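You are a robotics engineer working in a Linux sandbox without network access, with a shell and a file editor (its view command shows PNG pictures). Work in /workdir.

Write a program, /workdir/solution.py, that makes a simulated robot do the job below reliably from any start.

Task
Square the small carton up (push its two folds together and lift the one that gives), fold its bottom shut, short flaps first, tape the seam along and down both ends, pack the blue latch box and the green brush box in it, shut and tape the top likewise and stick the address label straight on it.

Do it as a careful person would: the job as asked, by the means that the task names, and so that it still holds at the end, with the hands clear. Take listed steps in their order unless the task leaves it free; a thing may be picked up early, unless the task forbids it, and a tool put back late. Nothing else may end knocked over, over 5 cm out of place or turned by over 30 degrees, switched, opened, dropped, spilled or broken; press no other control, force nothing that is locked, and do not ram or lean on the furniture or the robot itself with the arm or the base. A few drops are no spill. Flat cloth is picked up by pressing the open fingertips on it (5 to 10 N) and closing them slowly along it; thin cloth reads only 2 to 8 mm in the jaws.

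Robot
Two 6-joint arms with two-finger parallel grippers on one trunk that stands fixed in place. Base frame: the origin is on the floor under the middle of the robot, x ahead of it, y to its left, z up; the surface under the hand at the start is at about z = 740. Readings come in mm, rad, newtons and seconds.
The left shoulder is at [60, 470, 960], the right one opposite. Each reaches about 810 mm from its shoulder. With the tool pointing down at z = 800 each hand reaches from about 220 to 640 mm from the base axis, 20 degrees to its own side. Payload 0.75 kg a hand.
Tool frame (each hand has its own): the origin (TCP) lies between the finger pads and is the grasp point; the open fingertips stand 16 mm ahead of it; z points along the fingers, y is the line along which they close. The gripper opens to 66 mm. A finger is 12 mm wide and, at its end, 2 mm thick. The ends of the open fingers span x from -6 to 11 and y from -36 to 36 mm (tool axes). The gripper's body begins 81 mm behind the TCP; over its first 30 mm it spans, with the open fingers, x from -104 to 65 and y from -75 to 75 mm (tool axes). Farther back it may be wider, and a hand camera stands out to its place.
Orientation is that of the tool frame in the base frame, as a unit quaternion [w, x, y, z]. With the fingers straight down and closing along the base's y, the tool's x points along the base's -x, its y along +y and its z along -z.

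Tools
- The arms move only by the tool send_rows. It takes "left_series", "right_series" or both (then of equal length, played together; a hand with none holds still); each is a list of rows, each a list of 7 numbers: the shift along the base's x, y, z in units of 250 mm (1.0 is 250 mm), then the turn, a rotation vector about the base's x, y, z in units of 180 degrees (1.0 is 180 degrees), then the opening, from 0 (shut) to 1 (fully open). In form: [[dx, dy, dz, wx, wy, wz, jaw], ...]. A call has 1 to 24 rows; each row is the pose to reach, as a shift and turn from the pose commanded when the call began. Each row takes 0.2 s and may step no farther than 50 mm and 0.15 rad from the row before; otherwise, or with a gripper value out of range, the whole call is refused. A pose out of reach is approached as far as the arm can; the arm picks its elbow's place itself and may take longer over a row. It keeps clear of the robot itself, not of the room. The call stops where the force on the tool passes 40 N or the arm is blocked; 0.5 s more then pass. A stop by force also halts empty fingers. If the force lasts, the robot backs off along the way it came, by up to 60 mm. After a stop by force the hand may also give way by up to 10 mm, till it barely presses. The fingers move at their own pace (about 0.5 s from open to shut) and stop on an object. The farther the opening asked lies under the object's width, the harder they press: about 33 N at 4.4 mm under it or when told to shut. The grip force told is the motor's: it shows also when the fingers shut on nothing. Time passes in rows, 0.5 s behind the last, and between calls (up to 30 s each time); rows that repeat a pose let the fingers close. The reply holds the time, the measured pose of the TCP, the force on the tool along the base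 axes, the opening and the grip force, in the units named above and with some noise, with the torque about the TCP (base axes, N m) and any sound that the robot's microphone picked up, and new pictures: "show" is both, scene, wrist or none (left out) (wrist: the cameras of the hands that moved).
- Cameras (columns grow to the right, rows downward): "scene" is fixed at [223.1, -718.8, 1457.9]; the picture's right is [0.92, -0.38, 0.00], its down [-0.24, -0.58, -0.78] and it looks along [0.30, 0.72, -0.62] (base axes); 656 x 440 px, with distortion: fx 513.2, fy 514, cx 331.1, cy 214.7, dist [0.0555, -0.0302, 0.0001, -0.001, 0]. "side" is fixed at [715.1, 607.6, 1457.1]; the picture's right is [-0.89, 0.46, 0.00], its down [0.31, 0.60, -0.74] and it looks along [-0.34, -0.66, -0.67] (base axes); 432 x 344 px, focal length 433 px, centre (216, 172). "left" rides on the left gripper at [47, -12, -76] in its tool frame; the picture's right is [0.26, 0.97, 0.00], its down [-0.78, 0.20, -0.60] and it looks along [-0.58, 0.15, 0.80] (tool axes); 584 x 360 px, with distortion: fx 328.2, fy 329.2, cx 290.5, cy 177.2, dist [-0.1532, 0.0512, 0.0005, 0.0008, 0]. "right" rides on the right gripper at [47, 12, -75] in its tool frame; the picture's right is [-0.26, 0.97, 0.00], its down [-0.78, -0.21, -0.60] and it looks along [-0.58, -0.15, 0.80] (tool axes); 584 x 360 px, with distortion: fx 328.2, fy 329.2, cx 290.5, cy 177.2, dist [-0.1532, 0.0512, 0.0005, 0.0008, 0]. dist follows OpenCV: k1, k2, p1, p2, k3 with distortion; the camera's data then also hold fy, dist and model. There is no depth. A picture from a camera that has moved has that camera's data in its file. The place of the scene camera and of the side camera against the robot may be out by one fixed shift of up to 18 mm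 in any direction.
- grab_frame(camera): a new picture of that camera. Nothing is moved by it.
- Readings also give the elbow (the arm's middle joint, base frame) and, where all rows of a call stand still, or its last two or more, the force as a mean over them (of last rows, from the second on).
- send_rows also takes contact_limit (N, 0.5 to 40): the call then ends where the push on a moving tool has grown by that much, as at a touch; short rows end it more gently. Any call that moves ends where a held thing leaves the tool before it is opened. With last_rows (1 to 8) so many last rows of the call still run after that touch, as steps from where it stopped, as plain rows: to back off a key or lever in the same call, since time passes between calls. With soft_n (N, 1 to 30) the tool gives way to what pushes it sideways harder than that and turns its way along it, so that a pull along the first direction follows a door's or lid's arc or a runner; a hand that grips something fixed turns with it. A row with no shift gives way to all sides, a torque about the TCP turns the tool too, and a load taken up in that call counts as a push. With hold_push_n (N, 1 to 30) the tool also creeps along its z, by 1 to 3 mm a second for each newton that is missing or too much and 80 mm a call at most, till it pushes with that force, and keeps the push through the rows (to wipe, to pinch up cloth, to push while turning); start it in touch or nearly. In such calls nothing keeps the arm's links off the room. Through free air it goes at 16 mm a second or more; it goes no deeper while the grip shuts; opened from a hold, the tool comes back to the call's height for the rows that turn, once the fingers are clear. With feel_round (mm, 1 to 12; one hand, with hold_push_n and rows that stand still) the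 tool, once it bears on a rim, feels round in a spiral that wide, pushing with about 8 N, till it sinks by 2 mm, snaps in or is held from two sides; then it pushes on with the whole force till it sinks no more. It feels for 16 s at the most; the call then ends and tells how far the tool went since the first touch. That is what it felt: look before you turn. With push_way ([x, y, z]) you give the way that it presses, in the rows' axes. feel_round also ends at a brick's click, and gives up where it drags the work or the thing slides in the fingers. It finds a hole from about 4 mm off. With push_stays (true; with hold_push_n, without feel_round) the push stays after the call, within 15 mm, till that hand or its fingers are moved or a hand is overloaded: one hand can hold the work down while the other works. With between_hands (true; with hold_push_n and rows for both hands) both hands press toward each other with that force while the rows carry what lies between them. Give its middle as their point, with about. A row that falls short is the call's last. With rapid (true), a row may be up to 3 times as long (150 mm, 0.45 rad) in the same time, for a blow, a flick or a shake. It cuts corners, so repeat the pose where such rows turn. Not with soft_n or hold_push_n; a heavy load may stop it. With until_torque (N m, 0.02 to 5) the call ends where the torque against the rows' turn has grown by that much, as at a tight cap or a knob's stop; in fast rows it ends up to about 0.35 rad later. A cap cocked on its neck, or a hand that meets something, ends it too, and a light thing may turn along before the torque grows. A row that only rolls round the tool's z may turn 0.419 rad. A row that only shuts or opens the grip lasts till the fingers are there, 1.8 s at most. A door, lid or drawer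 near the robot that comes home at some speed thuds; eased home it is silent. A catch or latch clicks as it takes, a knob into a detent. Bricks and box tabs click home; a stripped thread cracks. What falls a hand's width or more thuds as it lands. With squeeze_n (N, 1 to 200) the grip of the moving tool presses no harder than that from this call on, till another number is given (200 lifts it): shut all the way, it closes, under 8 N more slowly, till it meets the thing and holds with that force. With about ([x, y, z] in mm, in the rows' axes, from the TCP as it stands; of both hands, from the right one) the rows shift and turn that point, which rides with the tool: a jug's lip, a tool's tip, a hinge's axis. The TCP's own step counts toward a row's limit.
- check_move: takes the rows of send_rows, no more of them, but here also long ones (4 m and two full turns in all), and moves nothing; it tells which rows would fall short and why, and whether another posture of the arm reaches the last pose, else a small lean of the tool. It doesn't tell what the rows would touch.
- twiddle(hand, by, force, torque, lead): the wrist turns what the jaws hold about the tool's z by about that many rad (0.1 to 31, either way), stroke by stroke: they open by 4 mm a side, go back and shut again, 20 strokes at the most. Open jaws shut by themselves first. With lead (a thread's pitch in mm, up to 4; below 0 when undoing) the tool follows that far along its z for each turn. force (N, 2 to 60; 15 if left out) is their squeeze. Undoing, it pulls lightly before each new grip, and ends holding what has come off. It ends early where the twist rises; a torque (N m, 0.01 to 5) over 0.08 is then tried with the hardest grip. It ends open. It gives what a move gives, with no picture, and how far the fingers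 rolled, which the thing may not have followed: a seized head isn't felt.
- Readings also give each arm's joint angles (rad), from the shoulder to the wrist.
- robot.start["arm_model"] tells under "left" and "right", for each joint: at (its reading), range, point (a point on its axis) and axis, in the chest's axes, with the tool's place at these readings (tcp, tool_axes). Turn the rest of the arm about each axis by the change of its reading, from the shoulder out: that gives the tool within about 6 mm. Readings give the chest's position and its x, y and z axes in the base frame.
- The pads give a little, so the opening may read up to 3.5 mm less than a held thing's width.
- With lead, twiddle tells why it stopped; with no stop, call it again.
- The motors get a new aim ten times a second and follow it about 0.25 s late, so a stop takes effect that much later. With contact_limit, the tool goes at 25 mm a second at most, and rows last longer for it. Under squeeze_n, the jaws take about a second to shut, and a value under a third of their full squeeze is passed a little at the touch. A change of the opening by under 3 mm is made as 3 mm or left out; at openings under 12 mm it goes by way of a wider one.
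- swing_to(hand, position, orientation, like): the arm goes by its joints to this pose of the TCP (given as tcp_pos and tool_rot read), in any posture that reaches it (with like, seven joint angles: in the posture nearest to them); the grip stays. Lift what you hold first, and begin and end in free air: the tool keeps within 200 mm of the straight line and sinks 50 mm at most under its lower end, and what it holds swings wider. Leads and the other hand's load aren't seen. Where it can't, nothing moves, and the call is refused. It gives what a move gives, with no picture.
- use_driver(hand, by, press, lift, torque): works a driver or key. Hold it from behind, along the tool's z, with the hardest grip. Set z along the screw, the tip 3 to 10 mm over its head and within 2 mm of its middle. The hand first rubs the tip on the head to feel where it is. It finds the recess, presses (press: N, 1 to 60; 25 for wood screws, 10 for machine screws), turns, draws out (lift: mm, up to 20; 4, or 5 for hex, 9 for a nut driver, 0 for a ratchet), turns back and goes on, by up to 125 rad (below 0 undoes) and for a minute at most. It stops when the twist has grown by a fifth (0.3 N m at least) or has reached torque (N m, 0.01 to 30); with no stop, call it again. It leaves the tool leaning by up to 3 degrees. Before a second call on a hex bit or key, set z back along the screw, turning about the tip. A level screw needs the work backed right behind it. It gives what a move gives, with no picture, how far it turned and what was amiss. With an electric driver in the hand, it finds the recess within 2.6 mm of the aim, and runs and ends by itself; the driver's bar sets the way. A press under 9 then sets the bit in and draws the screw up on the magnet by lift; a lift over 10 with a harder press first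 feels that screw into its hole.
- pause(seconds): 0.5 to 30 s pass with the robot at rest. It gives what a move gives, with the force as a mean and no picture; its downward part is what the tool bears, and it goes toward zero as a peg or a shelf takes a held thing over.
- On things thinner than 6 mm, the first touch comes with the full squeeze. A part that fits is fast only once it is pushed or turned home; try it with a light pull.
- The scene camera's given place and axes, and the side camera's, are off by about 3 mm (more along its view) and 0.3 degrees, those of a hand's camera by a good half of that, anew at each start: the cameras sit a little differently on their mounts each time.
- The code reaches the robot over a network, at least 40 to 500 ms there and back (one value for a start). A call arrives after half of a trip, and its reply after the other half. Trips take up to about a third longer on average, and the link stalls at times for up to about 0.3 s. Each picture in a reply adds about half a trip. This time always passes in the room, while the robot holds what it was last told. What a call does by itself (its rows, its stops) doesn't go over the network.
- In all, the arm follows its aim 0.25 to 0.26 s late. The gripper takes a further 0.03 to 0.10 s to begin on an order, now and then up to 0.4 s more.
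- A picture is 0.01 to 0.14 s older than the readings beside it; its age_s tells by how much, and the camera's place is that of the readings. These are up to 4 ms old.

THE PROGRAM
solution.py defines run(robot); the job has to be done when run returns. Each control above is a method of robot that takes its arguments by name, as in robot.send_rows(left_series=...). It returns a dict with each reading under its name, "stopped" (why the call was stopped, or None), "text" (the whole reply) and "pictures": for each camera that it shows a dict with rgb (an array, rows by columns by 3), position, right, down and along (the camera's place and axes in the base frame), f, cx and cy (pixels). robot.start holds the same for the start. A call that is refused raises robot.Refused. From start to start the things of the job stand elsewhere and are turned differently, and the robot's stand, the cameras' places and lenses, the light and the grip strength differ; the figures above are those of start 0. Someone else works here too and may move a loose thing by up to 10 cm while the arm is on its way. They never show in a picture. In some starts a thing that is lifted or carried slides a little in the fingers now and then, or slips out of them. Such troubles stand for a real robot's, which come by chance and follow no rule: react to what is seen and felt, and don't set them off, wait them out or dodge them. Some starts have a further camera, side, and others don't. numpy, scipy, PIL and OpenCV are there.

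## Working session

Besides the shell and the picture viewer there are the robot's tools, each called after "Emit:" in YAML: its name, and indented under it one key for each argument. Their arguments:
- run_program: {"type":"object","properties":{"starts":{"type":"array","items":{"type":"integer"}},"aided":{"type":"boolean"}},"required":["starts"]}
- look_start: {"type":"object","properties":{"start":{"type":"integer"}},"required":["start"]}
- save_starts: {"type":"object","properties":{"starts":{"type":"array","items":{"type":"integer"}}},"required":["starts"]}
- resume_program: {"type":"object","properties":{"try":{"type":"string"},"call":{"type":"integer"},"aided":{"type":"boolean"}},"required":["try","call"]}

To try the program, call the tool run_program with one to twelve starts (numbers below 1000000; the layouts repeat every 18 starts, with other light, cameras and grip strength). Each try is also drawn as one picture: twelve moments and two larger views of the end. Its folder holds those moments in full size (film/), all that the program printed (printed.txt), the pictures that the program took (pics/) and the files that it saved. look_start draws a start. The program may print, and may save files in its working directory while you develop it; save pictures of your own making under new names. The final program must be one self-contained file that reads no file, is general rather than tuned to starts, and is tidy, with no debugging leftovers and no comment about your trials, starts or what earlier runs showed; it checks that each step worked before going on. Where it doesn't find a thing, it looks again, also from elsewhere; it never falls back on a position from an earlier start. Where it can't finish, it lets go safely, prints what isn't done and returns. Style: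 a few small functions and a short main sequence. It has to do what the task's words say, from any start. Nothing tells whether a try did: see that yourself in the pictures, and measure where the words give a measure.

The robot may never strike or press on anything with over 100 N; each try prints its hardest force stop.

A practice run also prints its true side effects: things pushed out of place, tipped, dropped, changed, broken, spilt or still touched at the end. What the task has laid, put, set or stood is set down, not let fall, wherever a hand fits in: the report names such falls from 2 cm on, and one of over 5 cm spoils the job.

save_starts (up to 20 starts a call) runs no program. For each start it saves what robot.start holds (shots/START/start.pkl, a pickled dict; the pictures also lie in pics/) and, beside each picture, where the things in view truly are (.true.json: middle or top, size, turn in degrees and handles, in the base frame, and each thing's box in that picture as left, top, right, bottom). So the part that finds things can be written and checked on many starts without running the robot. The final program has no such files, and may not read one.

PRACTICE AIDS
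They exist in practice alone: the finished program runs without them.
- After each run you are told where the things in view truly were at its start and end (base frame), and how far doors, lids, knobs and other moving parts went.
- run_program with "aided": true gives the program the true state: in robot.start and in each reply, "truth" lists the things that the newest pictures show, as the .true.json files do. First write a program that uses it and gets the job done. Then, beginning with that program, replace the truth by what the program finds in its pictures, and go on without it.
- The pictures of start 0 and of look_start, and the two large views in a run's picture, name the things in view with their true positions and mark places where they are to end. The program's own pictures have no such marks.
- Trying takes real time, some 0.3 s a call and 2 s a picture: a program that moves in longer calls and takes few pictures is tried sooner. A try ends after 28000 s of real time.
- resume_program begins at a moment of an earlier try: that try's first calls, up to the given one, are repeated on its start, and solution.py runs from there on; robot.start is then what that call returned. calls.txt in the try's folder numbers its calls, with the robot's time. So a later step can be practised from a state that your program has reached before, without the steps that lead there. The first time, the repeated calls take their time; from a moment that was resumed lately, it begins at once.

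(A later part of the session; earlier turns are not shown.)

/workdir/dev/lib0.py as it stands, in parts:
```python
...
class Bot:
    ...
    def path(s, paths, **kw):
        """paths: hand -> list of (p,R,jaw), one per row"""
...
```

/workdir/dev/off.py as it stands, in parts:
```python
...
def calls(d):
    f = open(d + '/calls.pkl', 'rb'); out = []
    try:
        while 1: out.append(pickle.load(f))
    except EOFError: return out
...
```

```bash
cd /workdir && cat dev/gl.py | head -60; cat tmp/g2.py; ls runs 2>/dev/null | tail -3; ls | head -80
```

```text
# gl.py run start lo hi : true roller against the program's estimate
import sys; sys.path.insert(0,'/workdir/dev')
from gunlog import *
run,start,lo,hi=map(int,sys.argv[1:5]); d='/workdir/runs/%03d_start%d'%(run,start); C=calls(d); T={}
arm=S.Arm('right',pickle.load(open('/workdir/shots/%d/start.pkl'%(start%18),'rb')))
for n,k,r,x in C:
    T.update({t['name']:t for t in r.get('truth',[])})
    if not x or not lo<=x['n']<=hi or n!='send_rows' or 'right_series' not in k or 'yellow tape gun' not in T: continue
    t=T['yellow tape gun']; arm.read(r); arm.offset=x['cal']['right'][0]; p,R=arm.pose; G0=R@S.GRIP[1].T; o,G,_=gun_axes(t,G0)
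    if arm.gap>30: continue
    c,Rc=S.cframe(T); cart=S.Thing(c,S.nearest(S.bearing(Rc[:,0]),135)); l=cart.local(o)-(0,0,S.TOP); u=cart.axes@G[:,0]
    axle=R@S.GRIP[1][2]; m=cart.local(p+S.turn(S.GUN_FLEX*(arm.torque@axle)*axle)@R@(-S.GRIP[0]@S.GRIP[1]))-(0,0,S.TOP)
    who=[w for w in x['who'] if w[0] not in('play','move','g','f','roll','run','send','shift','travel','trim','grip')][-1]
    print('#%d %s (%d %d %d) p%d err%s rot%s tcp%s g%.0f %s'%(x['n'],who[0][:6]+str(who[1])[-2:],*l,math.degrees(math.atan2(-u[2],-u[0])),(m-l).round().astype(int),np.degrees(S.rotvec(G0.T@G)).round().astype(int),(G.T@(p-o)).round().astype(int),arm.gap,r['text'].partition('heard')[2].partition('\n')[0][2:20]))
import sys; sys.path.insert(0,'/workdir/dev')
from gunlog import *
# one line per taping attempt: in-grip pose at the start pose, true roller there and at the first push
for run,start in eval(sys.argv[1]):
    d='/workdir/runs/%03d_start%d'%(run,start); C=calls(d); T={}
    arm=S.Arm('right',pickle.load(open('/workdir/shots/%d/start.pkl'%(start%18),'rb'))); rows=[]; new=True; pick=''
    for n,k,r,x in C:
        T.update({t['name']:t for t in r.get('truth',[])})
        if not x or 'right_tcp_pos' not in r: continue
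        who=[w[0] for w in x['who']]
        arm.read(r); arm.offset=x['cal']['right'][0]; p,R=arm.pose
        if 'take_gun' in who and 'grip' in who and k.get('squeeze_n')==14:
            t=T['yellow tape gun']; g=S.Thing(t['centre'],t['yaw']); l=g.local(p)*(1,-1,1)+(-141.5,50.5,0); pick='pick%s yaw%.0f F%.0f'%(l.round().astype(int),S.nearest(S.bearing(R[:,1]),t['yaw']-90)-t['yaw']+90,0); new=True
        if 'start_tape' in who and n=='send_rows' and new:
            t=T['yellow tape gun']; G0=R@S.GRIP[1].T; o,G,_=gun_axes(t,G0); c,Rc=S.cframe(T); cart=S.Thing(c,S.nearest(S.bearing(Rc[:,0]),135)); l=cart.local(o)-(0,0,S.TOP)
            u,w=cart.axes@G[:,0],cart.axes@G[:,2]
            s='%d #%d %s | roller%s p%.0f axle yaw%.0f tilt%.0f rot%s tcp%s'%(start,x['n'],pick,l.round().astype(int),math.degrees(math.atan2(-u[2],-u[0])),math.degrees(math.asin(w[0])),math.degrees(math.asin(w[2])),np.degrees(S.rotvec(G0.T@G)).round().astype(int),(G.T@(p-o)).round().astype(int))
            if arm.gap>22.3 or l[0]>-135: print(last,'| push',l.round().astype(int),r['text'].partition('heard')[2].partition('\n')[0][2:12],'F%.0f'%r['right_gripper_force']); new=False
            last=s
054_start43
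054_start46
054_start50
__pycache__
dev
pics
runs
shots
solution.py
src
start0
tmp
```

```bash
cd /workdir && python3 dev/gl.py 54 37 244 300; echo; python3 dev/gl.py 54 43 244 275
```

```text
#244 take_g29 (-487 -167 -151) p0 err[  34  -21 -127] rot[  0 -42   0] tcp[-190   37   -5] g22 
#245 take_g30 (-486 -166 -151) p0 err[  33  -23 -126] rot[  0 -42   1] tcp[-190   37   -4] g22 
#246 take_g36 (-468 -182 -155) p41 err[ 14  -4 -16] rot[ 2 -8  0] tcp[-195   37   -7] g22 
#247 take_g36 (-463 -182 -83) p46 err[ 12  -3 -12] rot[-12  -4  -1] tcp[-195   39   -7] g22 
#248 take_g37 (-458 -188 -93) p48 err[ 8  2 -2] rot[-1 -2  0] tcp[-196   37   -7] g22 
#250 tape54 (-396 -78 127) p67 err[3 5 4] rot[ 6 -1 -1] tcp[-193   34   -5] g22 
#251 tape54 (-189 17 155) p131 err[-3 -2 -3] rot[-1 -2 -1] tcp[-195   29   -9] g22 
#252 tape54 (-135 -23 109) p114 err[-5  7  1] rot[ 0 -1  0] tcp[-197   31  -14] g22 
#253 tape54 (-159 -7 -16) p99 err[1 7 4] rot[ 1 -1  1] tcp[-197   32  -14] g22 
#263 start_82 (-145 -6 -57) p110 err[-3  8  2] rot[ 0 -1  0] tcp[-197   33  -14] g22 
#264 start_84 (-125 -8 -65) p107 err[3 6 8] rot[ 1 -1  7] tcp[-198   33  -13] g24 
#266 start_87 (-125 -12 -18) p107 err[4 9 8] rot[-1 -2  7] tcp[-198   34  -13] g24 
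#267 start_90 (-149 -10 -16) p108 err[1 8 7] rot[ 1 -1  2] tcp[-199   33  -14] g22 
#268 start_82 (-147 -9 -62) p109 err[-1  7  6] rot[ 2 -1  1] tcp[-199   32  -14] g22 
#269 start_83 (-149 -11 -60) p108 err[ 0 10  6] rot[-1 -2  1] tcp[-199   33  -15] g22 
#270 start_84 (-127 -32 -68) p106 err[17 29 14] rot[-11  -7  10] tcp[-201   34  -15] g26 
#272 start_87 (-128 -34 -23) p105 err[24 30 19] rot[-10  -7  11] tcp[-202   34  -14] g26 
#273 start_90 (-161 -19 -23) p104 err[14 19 16] rot[-4 -3  5] tcp[-202   33  -17] g23 
#274 start_82 (-160 -19 -71) p104 err[14 18 17] rot[-5 -3  6] tcp[-203   34  -16] g23 
#275 start_83 (-161 -18 -70) p104 err[13 20 16] rot[-6 -3  5] tcp[-203   34  -17] g23 
#276 start_84 (-128 -47 -71) p105 err[30 43 22] rot[-15 -10  13] tcp[-205   34  -17] g28 
#278 start_87 (-128 -47 -23) p105 err[32 45 22] rot[-15 -11  13] tcp[-205   35  -17] g28 
#279 start_90 (-160 -13 -29) p104 err[14 12 22] rot[-4 -1  6] tcp[-207   34  -19] g23 
#286 put_ba44 (-174 -16 8) p104 err[13 12 22] rot[-3 -1  6] tcp[-207   33  -19] g23 
#287 put_ba45 (-152 0 39) p136 err[-18  14  11] rot[-5 -1  5] tcp[-206   31  -17] g23 
#288 put_ba45 (-345 -12 0) p98 err[-15 -13   2] rot[-4 -2  5] tcp[-204   33  -12] g22 
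#289 put_ba45 (-476 -168 -102) p50 err[  6 -22   0] rot[-9 -2  5] tcp[-205   39  -12] g22 
#290 put_ba46 (-518 -163 -149) p9 err[  44  -27 -105] rot[ -5 -34  -4] tcp[-204   37   -9] g22 
#291 put_ba48 (-515 -166 -147) p0 err[  46  -26 -132] rot[ -1 -42  -2] tcp[-204   37   -8] g22 

#244 take_g37 (-431 -236 -88) p57 err[ 4 -3 -7] rot[ 0 -3  0] tcp[-193   33   -9] g22 
#246 tape54 (-325 -91 147) p107 err[ -3  -6 -10] rot[-2 -3  0] tcp[-193   31  -11] g22 
#247 tape54 (-155 -45 121) p122 err[-10   6  -4] rot[ 0 -2  0] tcp[-195   33  -15] g22 
#248 tape54 (-163 -12 -12) p99 err[-4 10  0] rot[ 0 -2  0] tcp[-194   36  -13] g22 
#259 start_82 (-145 -11 -57) p110 err[-6  8 -1] rot[ 1 -2  0] tcp[-195   36  -12] g22 
#260 start_83 (-147 -12 -57) p109 err[-5 11  0] rot[-1 -2  1] tcp[-195   36  -13] g22 
#261 start_83 (-148 -8 -52) p110 err[-8 10 -2] rot[ 0 -2  0] tcp[-194   37  -12] g22 
#262 start_84 (-125 -11 -60) p108 err[1 9 5] rot[ 1 -2  7] tcp[-196   37  -12] g23 rip
#264 start_87 (-126 -15 -13) p107 err[ 6 14  7] rot[-3 -3  7] tcp[-196   38  -13] g24 
#265 start_90 (-147 -10 -11) p109 err[-5 10  3] rot[ 1 -2  1] tcp[-198   36  -13] g22 
#266 start_82 (-147 -9 -59) p109 err[-5  9  3] rot[ 1 -2  1] tcp[-198   36  -13] g22 
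#267 start_84 (-127 -28 -64) p106 err[13 27 13] rot[-9 -6 10] tcp[-200   38  -13] g25 
#269 start_87 (-128 -32 -17) p106 err[20 32 15] rot[-12  -8  11] tcp[-200   38  -13] g26 
#270 start_90 (-158 -20 -20) p106 err[ 7 20 12] rot[-4 -4  4] tcp[-201   37  -15] g22 
#271 start_82 (-155 -22 -66) p106 err[ 4 21 10] rot[-4 -4  4] tcp[-201   37  -15] g22 
#272 start_83 (-156 -19 -63) p107 err[ 3 20 10] rot[-4 -4  3] tcp[-201   36  -15] g22 
#273 start_84 (-129 -45 -66) p105 err[28 45 21] rot[-16 -11  13] tcp[-204   38  -15] g27 
#275 start_87 (-127 -48 -19) p106 err[25 48 19] rot[-17 -11  13] tcp[-204   38  -15] g28 
```

```bash
cd /workdir && cat dev/gunlog.py | head -40; cat dev/off.py | head -70; ls runs/054_start43 runs/054_start43/film; ls runs/054_start43/pics | wc -l; cat dev/x_gun.py
```

```text
# gunlog.py run start lo hi : true gun pose against the hand and the carton
import sys; sys.path.insert(0,'/workdir/dev')
from off import *
import math
from scipy.optimize import least_squares
from scipy.spatial.transform import Rotation
src=open('/workdir/dev/tools.py').read(); i=src.index('def cframe'); j=src.index('def state'); exec(src[i:j], S.__dict__)
def gun_axes(t, G0):
    a=np.subtract(t['centre'],t['handles'][0])
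    def res(x):
        G=S.turn(x)@G0; u=G[:,0]; h=math.hypot(u[0],u[1])
        return np.r_[(G@[93.5,17,0]-a)/0.6, (math.degrees(math.acos(np.clip(G[2,2],-1,1)))-t['tilt'])/0.4, h*((S.bearing(u)-t['yaw']+180)%360-180)/0.5, x/0.5]
    r=least_squares(res,np.zeros(3)); G=S.turn(r.x)@G0
    return np.array(t['centre'])-G@[-141.5,50.5,0],G,r.cost
if __name__=='__main__':
  run,start,lo,hi=map(int,sys.argv[1:5]); d='/workdir/runs/%03d_start%d'%(run,start); C=calls(d); T={}
  arm=S.Arm('right',pickle.load(open('/workdir/shots/%d/start.pkl'%start,'rb')) if 'left' not in C[0][2].get('pictures',{}) else C[0][2])
  for n,k,r,x in C:
    T.update({t['name']:t for t in r.get('truth',[])})
    if not x or not lo<=x['n']<=hi or 'right_tcp_pos' not in r or n!='send_rows' or 'right_series' not in k: continue
    t={t['name']:t for t in r.get('truth',[])}.get('yellow tape gun')
    if not t: continue
    arm.read(r); arm.offset=x['cal']['right'][0]; p,R=arm.pose; G0=R@S.GRIP[1].T
    o,G,cost=gun_axes(t,G0); rel=np.degrees(S.rotvec(G0.T@G)); tcp=G.T@(p-o)
    c,Rc=S.cframe({k:v for k,v in T.items()}); h=S.nearest(S.bearing(Rc[:,0]),135); cart=S.Thing(c,h)
    l=cart.local(o)-(0,0,S.TOP); u,w=cart.axes@G[:,0],cart.axes@G[:,2]
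    print('#%d %-12s roller(%4.0f %3.0f %4.0f) pitch %5.1f axle yaw %5.1f tilt %5.1f | in grip rot%s tcp%s F%s g%.1f %s'%(x['n'],x['who'][-2][0] if x['who'][-2][0]!='play' else [w[0] for w in x['who'] if w[0] not in('play','move','g','f','roll','run')][-1],*l,math.degrees(math.atan2(-u[2],-u[0])),math.degrees(math.asin(w[0])),math.degrees(math.asin(w[2])),rel.round(0),tcp.round(0),(cart.axes@arm.force).round(0),arm.gap,r['text'].partition('heard')[2].partition('\n')[0][:30]))
"""offline loading of views"""
import sys, glob, pickle, json, types, time
import numpy as np, cv2
S = types.ModuleType('S')
for f in sorted(glob.glob('/workdir/src/[a-d]_*.py')): exec(compile(open(f).read(), f, 'exec'), S.__dict__)
np.set_printoptions(precision=1, suppress=True, linewidth=200)
def calls(d):
    f = open(d + '/calls.pkl', 'rb'); out = []
    try:
        while 1: out.append(pickle.load(f))
    except EOFError: return out
def load(run, start, lo=0, hi=10**9):
    d = '/workdir/runs/%03d_start%d' % (run, start) if isinstance(run, int) else run; C = calls(d)
    st = pickle.load(open('/workdir/shots/%d/start.pkl' % start, 'rb')) if 'left' not in C[0][2].get('pictures', {}) else C[0][2]
    arms = {h: S.Arm(h, st) for h in S.HANDS}; views = []; truth = {}
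    marks = sorted(glob.glob(d + '/mark_*.pkl')) or sorted(glob.glob('/workdir/runs/*_start%d/mark_1.pkl' % start))
    if marks:
        for h in S.HANDS: arms[h].lens = pickle.load(open(marks[-1], 'rb'))['arms'][h]['lens']
    files = {h: [f for f in sorted(glob.glob(d + '/pics/*_%s.png' % h))] for h in S.HANDS}
    pos = {f: json.load(open(f[:-4] + '.json'))['position'] for h in files for f in files[h]}
    for i, (n, k, r, x) in enumerate(C):
        truth.update({t['name']: t for t in r.get('truth', [])})
        if 'left_tcp_pos' in r:
            for a in arms.values(): a.read(r)
        if n == 'grab_frame' and k['camera'] in S.HANDS:
            h = k['camera']; p = dict(r['pictures'][h]); f = [f for f in files[h] if np.allclose(pos[f], p['position'], atol=.11)][0]; files[h].remove(f)
            num = x['n'] if x else i
            if not lo <= num <= hi: continue
            if x: arms[h].offset, arms[h].askew = x['cal'][h]
            p['rgb'] = cv2.imread(f)[:, :, ::-1]; v = S.View(arms[h], p); v.who, v.file, v.picture, v.n, v.truth = x and [w[0] for w in x['who']], f, p, num, dict(truth); views.append(v)
    return arms, views, truth
PAL = dict(table=(150, 110, 70), grey=(70, 70, 70), tan=(110, 160, 200), blue=(255, 0, 0), green=(0, 200, 0), yellow=(0, 255, 255), orange=(0, 120, 255), white=(255, 255, 255))
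def classes(v):
    im = np.uint8(v.rgb[:, :, ::-1] * .96).copy()
    for n, c in PAL.items(): im[v.shows[n]] = c
    return im
def tile(ims, cols, scale, out='/workdir/tmp/a.png'):
    ims = list(ims); ims += [np.zeros_like(ims[0])] * (-len(ims) % cols)
    cv2.imwrite(out, cv2.resize(np.vstack([np.hstack(ims[i:i + cols]) for i in range(0, len(ims), cols)]), None, fx=scale, fy=scale, interpolation=cv2.INTER_AREA if scale < 1 else cv2.INTER_CUBIC))
def overlay(v, *solids, gamma=.7):
    im = np.uint8(255 * (v.rgb[:, :, ::-1] / 264) ** gamma).copy()
    for s in solids: cv2.drawContours(im, cv2.findContours(v.draw(s), cv2.RETR_LIST, cv2.CHAIN_APPROX_NONE)[0], -1, (0, 0, 255), 1)
    return im
runs/054_start43:
calls.pkl
calls.txt
film
film.png
log.txt
mark_1.pkl
mark_2.pkl
mark_3.pkl
mark_4.pkl
mark_5.pkl
mark_6.pkl
pics
printed.txt
solution.py

runs/054_start43/film:
00_0s.png
01_44s.png
02_103s.png
03_158s.png
04_257s.png
05_394s.png
06_508s.png
07_731s.png
08_847s.png
09_967s.png
10_1195s.png
11_1285s.png
152
_take_gun, _hold_down, _start_tape = take_gun, hold_down, start_tape
def take_gun(b):
    _take_gun(b); snap(b, 'right')
def hold_down(b, pose, jaw):
    if jaw: snap(b, 'left'); snap(b, 'right')
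    _hold_down(b, pose, jaw)
def start_tape(b, carton):
    _start_tape(b, carton); snap(b, 'right')
```

```bash
cd /workdir && python3 - <<'E'
import sys; sys.path.insert(0,'dev')
from off import *
C=calls('runs/054_start43')
for n,k,r,x in C:
    if x and x['n'] in (262,264,265): 
        print(x['n'],n); print(r['text'][:1500]); print([t for t in r.get('truth',[])]); print()
E
python3 tmp/g2.py "[(54,37),(54,38),(54,39),(54,40),(54,42),(54,43),(54,46),(54,50)]"
```

```text
262 send_rows
time_s: 725.7
left_tcp_pos: [317.6, -124.9, 928.4]
left_tool_rot: [0.1, 0.896, -0.292, 0.318]
left_contact_force: [0.6, -1.2, 13.7]
left_wrist_torque: [-0.18, -0.14, -0.06]
left_finger_gap: 32.7
left_gripper_force: 0.1
left_joint angles: [1.281, 0.756, 0.0, 0.995, -0.52, 0.892, -2.262]
left_elbow: [131.2, 230.9, 1137.2]
right_tcp_pos: [502.1, -268.5, 1033.4]
right_tool_rot: [0.18, -0.361, 0.859, 0.315]
right_contact_force: [3.1, -3.0, -5.5]
right_wrist_torque: [-0.55, -0.87, -0.06]
right_finger_gap: 23.4
right_gripper_force: 21.9
right_joint angles: [0.157, 0.265, 0.0, 1.485, 0.754, 1.251, -0.834]
right_elbow: [193.9, -448.9, 1233.9]
right joints allow a turn about the tool's z of: [3.84, -2.269]
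chest position: [-0.1, -0.2, 960.0]
chest axes: [[1.0, 0.0, 0.0], [0.0, 1.0, 0.0], [0.0, 0.0, 1.0]]
heard: rip
[{'name': 'small carton', 'centre': [372.0, -83.0, 866.0], 'size': [220.0, 101.0, 4.0], 'yaw': 144.0, 'tilt': 90, 'foot_top_z': [816.0, 917.0]}, {'name': 'blue latch box', 'centre': [374.0, 169.0, 760.0], 'size': [50.0, 95.0, 40.0], 'yaw': 150.0, 'tilt': 0, 'foot_top_z': [740.0, 780.0]}, {'name': 'small carton inside', 'top': [326.0, -145.0, 911.0], 'size': [208.0, 138.0], 'yaw': 144.0}, {'name': 'green brush box', 'centre': [255.0, 154.0, 756.0], 'size': [45.0, 85.0, 32.0], 'yaw': 150.0, 'tilt': 0, 'foot_top_z': [740.0, 772.0]}, {'name': 'address label', 'centre': [446.0, 72.0, 815.0], 'size': [76.0, 114.0, 0.0], 'yaw': -103.0, 'tilt': 0, 'foot_top_z': [814.0, 816.0]}, {'name': 'small carton front bottom flap', 'centre': [349.0, -114.0, 917.0], 'handles': [[360.0, -159.0, 916.0]], 'moves': 'turns', 'axis': [0.8, -0.59, 0.0], 'pivot': [372.0, -83.0, 917.0], 'now': 90.5, 'shut_open': [90.0, 0.0]}, {'name': 'small carton back bottom flap', 'centre': [300.0, -173.0, 917.0], 'handles': [[289.0, -128.0, 917.0]], 'moves': 'turns', 'axis': [-0.8, 0.59, 0.0], 'pivot': [277.0, -204.0, 917.0], 'now': 90.4, 'shut_open': [90.0, 0.0]}, {'name': 'small carton right bottom flap', 'centre': [265.0, -101.0, 911.0], 'handles': [[303.0, -100.0, 910.0]], 'moves': 'turns', 'axis': [0.62, 0.79, 0.0], 'pivot': [235.0, -77.0, 913.0], 'now': 92.7, 'shut_open': [90.0, 0.0]}, {'name': 'yellow tape gun', 'centre': [495.0, -279.0, 979.0], 'size': [307.0, 125.0, 58.0], 'yaw': 152.0, 'tilt': 87, 'foot_top_z': [813.0, 1146.0], 'handles': [[508.0, -283.0, 1073.0]]}, {'name': 'small carton left bottom flap', 'centre': [385.0, -187.0, 909.0], 'handles': [[347.0, -187.0, 906.0]], 'moves': 'turns',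 'axis': [-0.62, -0.79, 0.0], 'pivot': [415.0, -210.0, 913.0], 'now': 96.0, 'shut_open': [90.0, 0.0]}, {'name': 'small carton back wall', 'centre': [277.0, -204.0, 866.0], 'moves': 'turns', 'axis': [0.0, 0.0, 1.0], 'pivot': [190.0, -137.0, 866.0], 'now': 91.7, 'shut_open': [90.0, 0.0]}, {'name': 'small carton right wall', 'centre': [235.0, -77.0, 866.0], 'moves': 'turns', 'axis': [0.0, 0.0, 1.0], 'pivot': [282.0, -19.0, 866.0], 'now': 88.3, 'shut_open': [90.0, 0.0]}, {'name': 'small carton left wall', 'centre': [415.0, -210.0, 866.0], 'moves': 'turns', 'axis': [0.0, 0.0, 1.0], 'pivot': [367.0, -268.0, 866.0], 'now': 88.3, 'shut_open': [90.0, 0.0]}, {'name': 'small carton front top flap', 'centre': [372.0, -83.0, 778.0], 'handles': [[372.0, -83.0, 748.0]], 'moves': 'turns', 'axis': [-0.8, 0.59, 0.0], 'pivot': [372.0, -83.0, 816.0], 'now': 0.4, 'shut_open': [90.0, 0.0]}, {'name': 'small carton back top flap', 'centre': [279.0, -202.0, 778.0], 'handles': [[280.0, -201.0, 748.0]], 'moves': 'turns', 'axis': [0.8, -0.59, 0.0], 'pivot': [277.0, -204.0, 816.0], 'now': 3.2, 'shut_open': [90.0, 0.0]}, {'name': 'small carton right top flap', 'centre': [235.0, -77.0, 781.0], 'handles': [[235.0, -77.0, 752.0]], 'moves': 'turns', 'axis': [-0.62, -0.79, 0.0], 'pivot': [235.0, -77.0, 820.0], 'now': 0.0, 'shut_open': [90.0, 0.0]}]

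264 send_rows
time_s: 731.3
left_tcp_pos: [317.5, -124.8, 928.4]
left_tool_rot: [0.1, 0.896, -0.292, 0.318]
left_contact_force: [0.6, -1.8, 13.9]
left_wrist_torque: [-0.12, -0.15, -0.03]
left_finger_gap: 32.7
left_gripper_force: 0.0
left_joint angles: [1.281, 0.756, 0.0, 0.995, -0.52, 0.892, -2.264]
left_elbow: [131.2, 230.9, 1137.2]
right_tcp_pos: [501.7, -268.4, 1080.2]
right_tool_rot: [0.182, -0.361, 0.859, 0.315]
right_contact_force: [3.4, -2.7, -5.7]
right_wrist_torque: [-0.28, -0.72, 0.05]
right_finger_gap: 23.7
right_gripper_force: 21.2
right_joint angles: [0.157, 0.244, 0.0, 1.358, 0.728, 1.358, -0.731]
right_elbow: [189.0, -450.2, 1236.9]
right joints allow a turn about the tool's z of: [3.665, -2.269]
chest position: [-0.1, -0.3, 960.0]
chest axes: [[1.0, 0.0, 0.0], [0.0, 1.0, 0.0001], [0.0, -0.0001, 1.0]]
[{'name': 'small carton', 'centre': [372.0, -83.0, 866.0], 'size': [220.0, 101.0, 4.0], 'yaw': 144.0, 'tilt': 90, 'foot_top_z': [816.0, 917.0]}, {'name': 'blue latch box', 'centre': [374.0, 169.0, 760.0], 'size': [50.0, 95.0, 40.0], 'yaw': 150.0, 'tilt': 0, 'foot_top_z': [740.0, 780.0]}, {'name': 'small carton inside', 'top': [326.0, -145.0, 911.0], 'size': [208.0, 138.0], 'yaw': 144.0}, {'name': 'green brush box', 'centre': [255.0, 154.0, 756.0], 'size': [45.0, 85.0, 32.0], 'yaw': 150.0, 'tilt': 0, 'foot_top_z': [740.0, 772.0]}, {'name': 'address label', 'centre': [446.0, 72.0, 815.0], 'size': [76.0, 114.0, 0.0], 'yaw': -103.0, 'tilt': 0, 'foot_top_z': [814.0, 816.0]}, {'name': 'small carton front bottom flap', 'centre': [349.0, -114.0, 917.0], 'handles': [[360.0, -159.0, 916.0]], 'moves': 'turns', 'axis': [0.8, -0.59, 0.0], 'pivot': [372.0, -83.0, 917.0], 'now': 90.5, 'shut_open': [90.0, 0.0]}, {'name': 'small carton back bottom flap', 'centre': [300.0, -173.0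, 917.0], 'handles': [[289.0, -128.0, 917.0]], 'moves': 'turns', 'axis': [-0.8, 0.59, 0.0], 'pivot': [277.0, -204.0, 917.0], 'now': 90.4, 'shut_open': [90.0, 0.0]}, {'name': 'small carton right bottom flap', 'centre': [265.0, -101.0, 911.0], 'handles': [[303.0, -100.0, 910.0]], 'moves': 'turns', 'axis': [0.62, 0.79, 0.0], 'pivot': [235.0, -77.0, 913.0], 'now': 92.7, 'shut_open': [90.0, 0.0]}, {'name': 'yellow tape gun', 'centre': [495.0, -278.0, 1026.0], 'size': [307.0, 125.0, 58.0], 'yaw': 153.0, 'tilt': 88, 'foot_top_z': [860.0, 1192.0], 'handles': [[507.0, -282.0, 1120.0]]}, {'name': 'small carton left bottom flap', 'centre': [385.0, -187.0, 909.0], 'handles': [[347.0, -187.0, 906.0]], 'moves': 'turns', 'axis': [-0.62, -0.79, 0.0], 'pivot': [414.0, -210.0, 913.0], 'now': 96.0, 'shut_open': [90.0, 0.0]}, {'name': 'small carton back wall', 'centre': [277.0, -204.0, 866.0], 'moves': 'turns', 'axis': [0.0, 0.0, 1.0], 'pivot': [190.0, -137.0, 866.0], 'now': 91.7, 'shut_open': [90.0, 0.0]}, {'name': 'small carton right wall', 'centre': [235.0, -77.0, 866.0], 'moves': 'turns', 'axis': [0.0, 0.0, 1.0], 'pivot': [282.0, -19.0, 866.0], 'now': 88.3, 'shut_open': [90.0, 0.0]}, {'name': 'small carton left wall', 'centre': [415.0, -210.0, 866.0], 'moves': 'turns', 'axis': [0.0, 0.0, 1.0], 'pivot': [367.0, -268.0, 866.0], 'now': 88.3, 'shut_open': [90.0, 0.0]}, {'name': 'small carton front top flap', 'centre': [372.0, -83.0, 778.0], 'handles': [[372.0, -83.0, 748.0]], 'moves': 'turns', 'axis': [-0.8, 0.59, 0.0], 'pivot': [372.0, -83.0, 816.0], 'now': 0.4, 'shut_open': [90.0, 0.0]}, {'name': 'small carton back top flap', 'centre': [279.0, -202.0, 778.0], 'handles': [[280.0, -201.0, 748.0]], 'moves': 'turns', 'axis': [0.8, -0.59, 0.0], 'pivot': [277.0, -204.0, 816.0], 'now': 3.2, 'shut_open':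 [90.0, 0.0]}, {'name': 'small carton right top flap', 'centre': [235.0, -77.0, 781.0], 'handles': [[235.0, -77.0, 752.0]], 'moves': 'turns', 'axis': [-0.62, -0.79, 0.0], 'pivot': [235.0, -77.0, 820.0], 'now': 0.0, 'shut_open': [90.0, 0.0]}]

265 send_rows
time_s: 734.1
left_tcp_pos: [317.9, -124.6, 928.5]
left_tool_rot: [0.1, 0.896, -0.292, 0.318]
left_contact_force: [0.8, -1.6, 13.9]
left_wrist_torque: [-0.15, -0.17, -0.01]
left_finger_gap: 32.7
left_gripper_force: 0.0
left_joint angles: [1.281, 0.756, 0.0, 0.995, -0.52, 0.892, -2.264]
left_elbow: [131.0, 231.0, 1138.1]
right_tcp_pos: [525.4, -284.5, 1080.7]
right_tool_rot: [0.199, -0.374, 0.86, 0.283]
right_contact_force: [4.6, 0.9, -3.3]
right_wrist_torque: [-0.03, -0.03, 0.09]
right_finger_gap: 21.9
right_gripper_force: 22.2
right_joint angles: [0.133, 0.291, 0.0, 1.271, 0.677, 1.361, -0.759]
right_elbow: [201.8, -451.1, 1230.0]
right joints allow a turn about the tool's z of: [3.665, -2.269]
chest position: [-0.1, -0.2, 960.0]
chest axes: [[1.0, 0.0, 0.0001], [0.0, 1.0, 0.0], [-0.0001, 0.0, 1.0]]
[{'name': 'small carton', 'centre': [372.0, -83.0, 866.0], 'size': [220.0, 101.0, 4.0], 'yaw': 144.0, 'tilt': 90, 'foot_top_z': [816.0, 917.0]}, {'name': 'blue latch box', 'centre': [374.0, 169.0, 760.0], 'size': [50.0, 95.0, 40.0], 'yaw': 150.0, 'tilt': 0, 'foot_top_z': [740.0, 780.0]}, {'name': 'small carton inside', 'top': [327.0, -145.0, 911.0], 'size': [208.0, 138.0], 'yaw': 144.0}, {'name': 'green brush box', 'centre': [255.0, 154.0, 756.0], 'size': [45.0, 85.0, 32.0], 'yaw': 150.0, 'tilt': 0, 'foot_top_z': [740.0, 772.0]}, {'name': 'address label', 'centre': [446.0, 72.0, 815.0], 'size': [76.0, 114.0, 0.0], 'yaw': -103.0, 'tilt': 0, 'foot_top_z': [814.0, 816.0]}, {'name': 'small carton front bottom flap', 'centre':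 [349.0, -113.0, 917.0], 'handles': [[360.0, -159.0, 916.0]], 'moves': 'turns', 'axis': [0.8, -0.59, 0.0], 'pivot': [372.0, -83.0, 917.0], 'now': 90.5, 'shut_open': [90.0, 0.0]}, {'name': 'small carton back bottom flap', 'centre': [300.0, -173.0, 917.0], 'handles': [[289.0, -128.0, 917.0]], 'moves': 'turns', 'axis': [-0.8, 0.59, 0.0], 'pivot': [277.0, -204.0, 917.0], 'now': 90.4, 'shut_open': [90.0, 0.0]}, {'name': 'small carton right bottom flap', 'centre': [265.0, -100.0, 911.0], 'handles': [[303.0, -100.0, 910.0]], 'moves': 'turns', 'axis': [0.62, 0.79, 0.0], 'pivot': [235.0, -77.0, 913.0], 'now': 92.7, 'shut_open': [90.0, 0.0]}, {'name': 'yellow tape gun', 'centre': [516.0, -294.0, 1025.0], 'size': [307.0, 125.0, 58.0], 'yaw': 151.0, 'tilt': 87, 'foot_top_z': [859.0, 1192.0], 'handles': [[531.0, -300.0, 1119.0]]}, {'name': 'small carton left bottom flap', 'centre': [385.0, -186.0, 909.0], 'handles': [[347.0, -187.0, 906.0]], 'moves': 'turns', 'axis': [-0.62, -0.79, 0.0], 'pivot': [415.0, -210.0, 913.0], 'now': 96.0, 'shut_open': [90.0, 0.0]}, {'name': 'small carton back wall', 'centre': [277.0, -204.0, 866.0], 'moves': 'turns', 'axis': [0.0, 0.0, 1.0], 'pivot': [190.0, -137.0, 866.0], 'now': 91.7, 'shut_open': [90.0, 0.0]}, {'name': 'small carton right wall', 'centre': [235.0, -77.0, 866.0], 'moves': 'turns', 'axis': [0.0, 0.0, 1.0], 'pivot': [283.0, -19.0, 866.0], 'now': 88.3, 'shut_open': [90.0, 0.0]}, {'name': 'small carton left wall', 'centre': [415.0, -210.0, 866.0], 'moves': 'turns', 'axis': [0.0, 0.0, 1.0], 'pivot': [367.0, -268.0, 866.0], 'now': 88.3, 'shut_open': [90.0, 0.0]}, {'name': 'small carton front top flap', 'centre': [372.0, -83.0, 778.0], 'handles': [[372.0, -83.0, 748.0]], 'moves': 'turns', 'axis': [-0.8, 0.59, 0.0], 'pivot': [372.0, -83.0, 816.0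], 'now': 0.6, 'shut_open': [90.0, 0.0]}, {'name': 'small carton back top flap', 'centre': [279.0, -202.0, 778.0], 'handles': [[280.0, -201.0, 748.0]], 'moves': 'turns', 'axis': [0.8, -0.59, 0.0], 'pivot': [277.0, -204.0, 816.0], 'now': 3.0, 'shut_open': [90.0, 0.0]}, {'name': 'small carton right top flap', 'centre': [235.0, -77.0, 781.0], 'handles': [[235.0, -77.0, 752.0]], 'moves': 'turns', 'axis': [-0.62, -0.79, 0.0], 'pivot': [235.0, -77.0, 820.0], 'now': 0.0, 'shut_open': [90.0, 0.0]}]

37 #263 pick[-190   36   -5] yaw1 F0 | roller[-145   -6  -58] p110 axle yaw-3 tilt1 rot[ 0 -1  0] tcp[-197   33  -14] | push [-125   -8  -66]  F22
37 #337 pick[-188   37   -3] yaw1 F0 | roller[-149    0  -58] p110 axle yaw-1 tilt1 rot[ 1 -1  1] tcp[-194   32  -12] | push [-127   -4  -64]  F22
37 #562 pick[-191   37   -4] yaw0 F0 | roller[-147  -10  -60] p109 axle yaw-1 tilt1 rot[ 0 -1  1] tcp[-197   33  -13] | push [-126  -13  -67] rip F22
39 #244 pick[-186   40   -2] yaw-0 F0 | roller[-151    9  -51] p110 axle yaw-2 tilt-1 rot[0 1 0] tcp[-188   29  -11] | push [-126   10  -53] rip F33
40 #269 pick[-180   35   -4] yaw0 F0 | roller[-147   10  -52] p110 axle yaw-2 tilt-2 rot[-1  2  1] tcp[-190   36   -9] | push [-126   10  -56] rip F33
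40 #502 pick[-177   35   -3] yaw-0 F0 | roller[-146    9  -49] p110 axle yaw-0 tilt-2 rot[0 2 0] tcp[-187   35   -8] | push [-126    9  -54] rip F32
40 #595 pick[-174   35   -3] yaw0 F0 | roller[-149   10  -46] p110 axle yaw-0 tilt-2 rot[-1  2  0] tcp[-183   35   -8] | push [-127    9  -49] rip F34
42 #277 pick[-191   34   -5] yaw0 F0 | roller[-147   -7  -59] p110 axle yaw-2 tilt2 rot[-1 -2  0] tcp[-197   32  -11] | push [-126   -7  -65]  F34
42 #514 pick[-192   34   -3] yaw0 F0 | roller[-146    0  -61] p110 axle yaw1 tilt1 rot[ 1 -1  0] tcp[-198   32   -8] | push [-126   -2  -65] rip F33
43 #261 pick[-189   33   -5] yaw-1 F0 | roller[-148   -9  -53] p110 axle yaw-0 tilt2 rot[ 0 -2  0] tcp[-194   37  -12] | push [-126  -12  -60] rip F22
43 #334 pick[-188   34   -5] yaw-1 F0 | roller[-145   -7  -60] p110 axle yaw1 tilt2 rot[ 0 -2  0] tcp[-200   36  -12] | push [-127  -14  -66]  F22
43 #407 pick[-189   34   -5] yaw-1 F0 | roller[-147   -8  -56] p110 axle yaw-2 tilt1 rot[-2 -2  0] tcp[-196   37  -12] | push [-126  -10  -61]  F22
46 #267 pick[-190   33   -5] yaw-1 F0 | roller[-149    5  -50] p110 axle yaw-1 tilt-1 rot[0 1 1] tcp[-187   30    1] | push [-126    4  -55] rip F34
46 #363 pick[-190   33   -3] yaw-0 F0 | roller[-151   12  -49] p109 axle yaw-2 tilt-1 rot[0 1 1] tcp[-186   30    0] | push [-127    8  -53] rip F33
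46 #457 pick[-189   33   -1] yaw-1 F0 | roller[-149   16  -53] p110 axle yaw-2 tilt-2 rot[0 2 1] tcp[-191   30    2] | push [-127   16  -59] rip F32
50 #355 pick[-184   34   -6] yaw-1 F0 | roller[-151  -11  -53] p110 axle yaw-4 tilt3 rot[-2 -4  1] tcp[-191   33  -14] | push [-127  -13  -54] rip F32
50 #432 pick[-183   35   -4] yaw-2 F0 | roller[-151   -7  -53] p110 axle yaw-2 tilt3 rot[ 0 -3  0] tcp[-191   33  -12] | push [-128   -8  -55] rip F33
50 #539 pick[-181   34   -6] yaw-0 F0 | roller[-152  -13  -51] p110 axle yaw-1 tilt4 rot[ 1 -3  0] tcp[-189   33  -13] | push [-126  -17  -57]  F33
```

View /workdir/runs/054_start43/film.png

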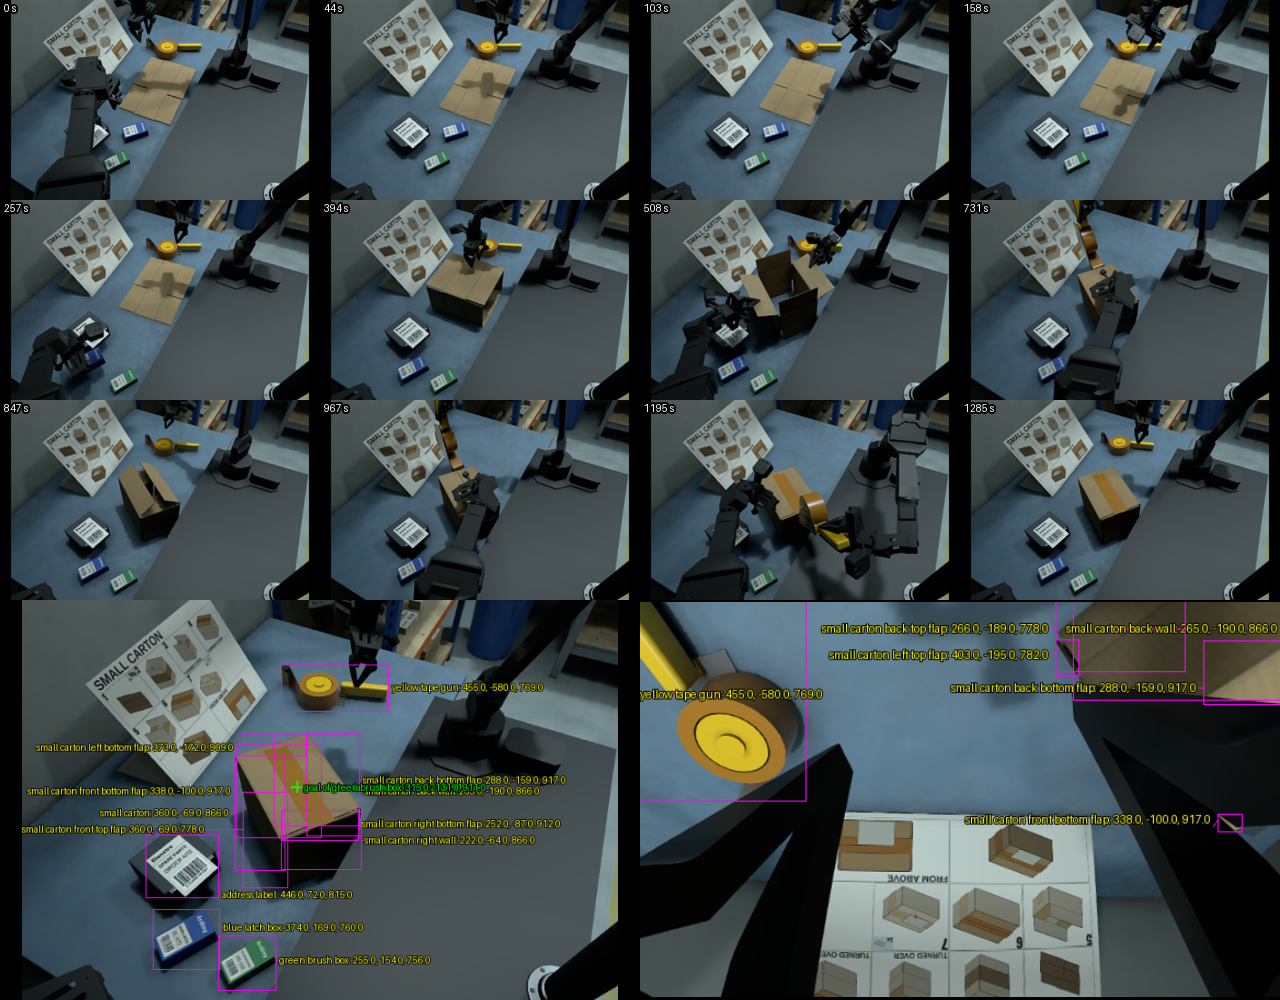

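```bash
cd /workdir && (python3 dev/gl.py 54 50 352 372; echo; python3 dev/gl.py 54 50 430 440; echo;  python3 dev/gl.py 54 50 537 556; echo; python3 dev/gl.py 54 43 405 420;  echo; python3 dev/gl.py 54 42 275 286; echo; python3 dev/gl.py 54 37 335 346) | grep -v put_ba | cut -c1-120
```

```text
#352 start_82 (-152 -16 -56) p109 err[-1 14 -4] rot[ 0 -4  0] tcp[-191   33  -14] g22 
#353 start_83 (-150 -15 -58) p109 err[-2 14 -4] rot[ 0 -3  0] tcp[-192   33  -14] g22 
#354 start_83 (-149 -13 -54) p110 err[ 0 16 -3] rot[-1 -4  0] tcp[-191   33  -14] g22 
#355 start_83 (-151 -11 -53) p109 err[ 1 16 -3] rot[-2 -4  1] tcp[-191   33  -14] g22 
#356 start_84 (-126 -12 -53) p108 err[ 1 16 -2] rot[-2 -4  5] tcp[-192   35  -13] g23 rip
#358 start_87 (-126 -11 -11) p107 err[ 8 11  3] rot[ 1 -3  7] tcp[-192   34  -13] g23 
#359 start_90 (-154 -12 -8) p108 err[ 4 13  1] rot[ 1 -3  1] tcp[-193   33  -14] g22 
#360 start_82 (-152 -11 -54) p108 err[ 1 15  1] rot[-1 -4  1] tcp[-194   34  -14] g22 
#361 start_84 (-126 -27 -57) p108 err[10 28  4] rot[-7 -7  8] tcp[-195   35  -14] g24 
#363 start_87 (-127 -33 -9) p107 err[15 33  5] rot[-10  -8   9] tcp[-195   34  -14] g24 
#364 start_90 (-153 -19 -11) p108 err[ 4 21  4] rot[-2 -5  2] tcp[-197   33  -15] g22 
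#365 start_82 (-154 -16 -58) p108 err[ 3 19  3] rot[-2 -4  2] tcp[-196   33  -15] g22 
#366 start_84 (-128 -51 -54) p107 err[25 52  8] rot[-13 -13  11] tcp[-198   34  -15] g26 
#368 start_87 (-127 -54 -7) p107 err[29 55  8] rot[-14 -14  11] tcp[-197   35  -15] g26 
#369 start_90 (-164 -28 -18) p105 err[13 31 10] rot[-7 -6  4] tcp[-200   34  -18] g22 

#430 start_83 (-153 -11 -56) p109 err[ 0 10 -3] rot[ 0 -3  0] tcp[-191   33  -12] g22 
#431 start_83 (-150 -12 -55) p110 err[-2 12 -4] rot[-2 -3  0] tcp[-191   34  -12] g22 
#432 start_83 (-150 -7 -53) p109 err[ 0 10 -4] rot[ 0 -3  0] tcp[-191   33  -12] g22 
#433 start_84 (-127 -8 -54) p108 err[ 2  9 -1] rot[ 1 -3  6] tcp[-192   33  -12] g23 rip
#435 start_87 (-124 -9 -8) p108 err[ 5 10  1] rot[ 0 -3  6] tcp[-192   34  -12] g23 rip, rip
#436 start_92 (-98 -8 17) p104 err[2 9 0] rot[ 0 -3  1] tcp[-193   33  -12] g22 rip
#437 start_92 (-81 -10 19) p100 err[-1 10 -1] rot[ 0 -3  0] tcp[-193   34  -12] g22 
#438 start_93 (-79 -9 9) p98 err[2 7 0] rot[ 3 -2  0] tcp[-193   33  -12] g22 rip
#439 start_94 (-46 -14 10) p99 err[ 1 11  0] rot[-2 -3  0] tcp[-193   34  -12] g22 

#537 start_83 (-156 -20 -61) p108 err[ 1 15 -6] rot[ 0 -4  0] tcp[-188   33  -14] g22 
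#538 start_83 (-154 -14 -57) p109 err[ 0 13 -6] rot[ 1 -3  0] tcp[-189   33  -13] g22 
#539 start_83 (-151 -13 -51) p109 err[ 0 13 -5] rot[ 1 -3  0] tcp[-189   33  -13] g22 
#540 start_84 (-126 -16 -57) p108 err[ 2 15  1] rot[-1 -4  6] tcp[-194   35  -14] g23 
#542 start_87 (-127 -19 -14) p107 err[ 7 16  3] rot[-2 -4  7] tcp[-194   34  -14] g23 
#543 start_90 (-152 -18 -10) p108 err[ 3 16  3] rot[-2 -4  1] tcp[-195   34  -14] g22 
#544 start_82 (-154 -14 -53) p108 err[ 2 16  2] rot[ 0 -4  1] tcp[-194   34  -14] g22 
#545 start_83 (-153 -13 -54) p108 err[ 2 15  2] rot[ 0 -4  1] tcp[-194   34  -14] g22 
#546 start_83 (-151 -16 -56) p108 err[ 0 17  1] rot[-2 -4  1] tcp[-194   34  -14] g22 
#547 start_84 (-127 -29 -61) p107 err[13 28  7] rot[-7 -7  9] tcp[-196   35  -14] g24 
#549 start_87 (-127 -39 -14) p107 err[14 35  6] rot[-9 -9  9] tcp[-196   35  -14] g24 
#550 start_90 (-153 -23 -13) p108 err[ 1 21  4] rot[-2 -5  2] tcp[-198   33  -15] g22 
#551 start_82 (-154 -21 -58) p108 err[ 2 23  4] rot[-4 -5  2] tcp[-197   34  -16] g22 
#552 start_84 (-128 -56 -57) p106 err[26 55  9] rot[-14 -14  11] tcp[-199   35  -15] g26 
#554 start_87 (-128 -61 -12) p106 err[33 58 12] rot[-15 -15  12] tcp[-199   35  -15] g26 
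#555 start_90 (-161 -33 -19) p105 err[11 33 10] rot[-7 -6  4] tcp[-201   35  -18] g22 

#405 start_82 (-146 -6 -59) p110 err[-4  5  1] rot[ 0 -1  0] tcp[-196   36  -11] g22 
#406 start_83 (-146 -7 -56) p110 err[-7  6  0] rot[ 0 -2  0] tcp[-196   36  -12] g22 
#407 start_83 (-147 -8 -55) p110 err[-6  9  0] rot[-2 -2  0] tcp[-196   37  -12] g22 
#408 start_84 (-125 -10 -61) p107 err[2 7 6] rot[-1 -2  7] tcp[-197   38  -11] g23 
#410 start_87 (-126 -11 -15) p107 err[6 9 9] rot[-2 -2  7] tcp[-197   37  -12] g23 rip
#411 start_92 (-98 -8 11) p103 err[-4  8  5] rot[ 0 -2  1] tcp[-199   36  -12] g22 
#412 start_92 (-82 -7 13) p99 err[-2  8  5] rot[ 0 -2  1] tcp[-198   37  -12] g22 
#413 start_93 (-77 -8 10) p98 err[-2  7  5] rot[ 0 -2 -1] tcp[-197   36  -12] g22 snap, rip
#414 start_94 (-43 -9 9) p100 err[-4  8  5] rot[ 0 -2 -1] tcp[-198   37  -12] g22 rip

#275 start_82 (-144 -8 -61) p110 err[-3  8  4] rot[ 0 -3  0] tcp[-198   32  -10] g22 
#276 start_83 (-144 -8 -60) p110 err[-2  8  4] rot[ 0 -2  0] tcp[-198   32  -11] g22 
#277 start_83 (-147 -7 -59) p109 err[-1  9  4] rot[-1 -2  0] tcp[-197   32  -11] g22 
#278 start_84 (-126 -7 -65) p108 err[3 8 8] rot[ 0 -2  6] tcp[-199   33  -11] g23 
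#280 start_87 (-125 -9 -15) p108 err[2 9 7] rot[-1 -3  6] tcp[-198   34  -11] g23 rip, rip
#281 start_92 (-117 -6 6) p99 err[12  8 11] rot[-1 -2  5] tcp[-199   34  -11] g23 
#282 start_92 (-85 -5 10) p99 err[1 8 7] rot[ 0 -2  1] tcp[-200   32  -11] g22 
#283 start_93 (-76 -5 10) p99 err[1 6 6] rot[ 1 -2 -1] tcp[-199   32  -10] g22 rip
#284 start_94 (-43 -6 10) p100 err[1 7 6] rot[ 0 -2  0] tcp[-199   32  -10] g22 rip

#337 start_82 (-149 0 -57) p109 err[-1  2  1] rot[ 1 -1  1] tcp[-194   32  -12] g22 
#338 start_84 (-127 -3 -64) p107 err[5 3 6] rot[ 1 -1  7] tcp[-196   34  -12] g23 
#340 start_87 (-126 -6 -18) p107 err[6 6 7] rot[-1 -1  7] tcp[-196   34  -12] g24 rip, rip
#341 start_92 (-121 -5 5) p97 err[18  4 10] rot[-1 -1  7] tcp[-195   33  -12] g23 
#342 start_92 (-82 -4 11) p99 err[1 3 4] rot[ 1 -1  1] tcp[-197   32  -12] g22 
#343 start_93 (-76 -7 9) p98 err[2 5 5] rot[-1 -1  0] tcp[-197   33  -12] g22 rip
#344 start_94 (-42 -7 9) p100 err[1 4 4] rot[ 0 -1 -1] tcp[-197   33  -12] g22 rip
```

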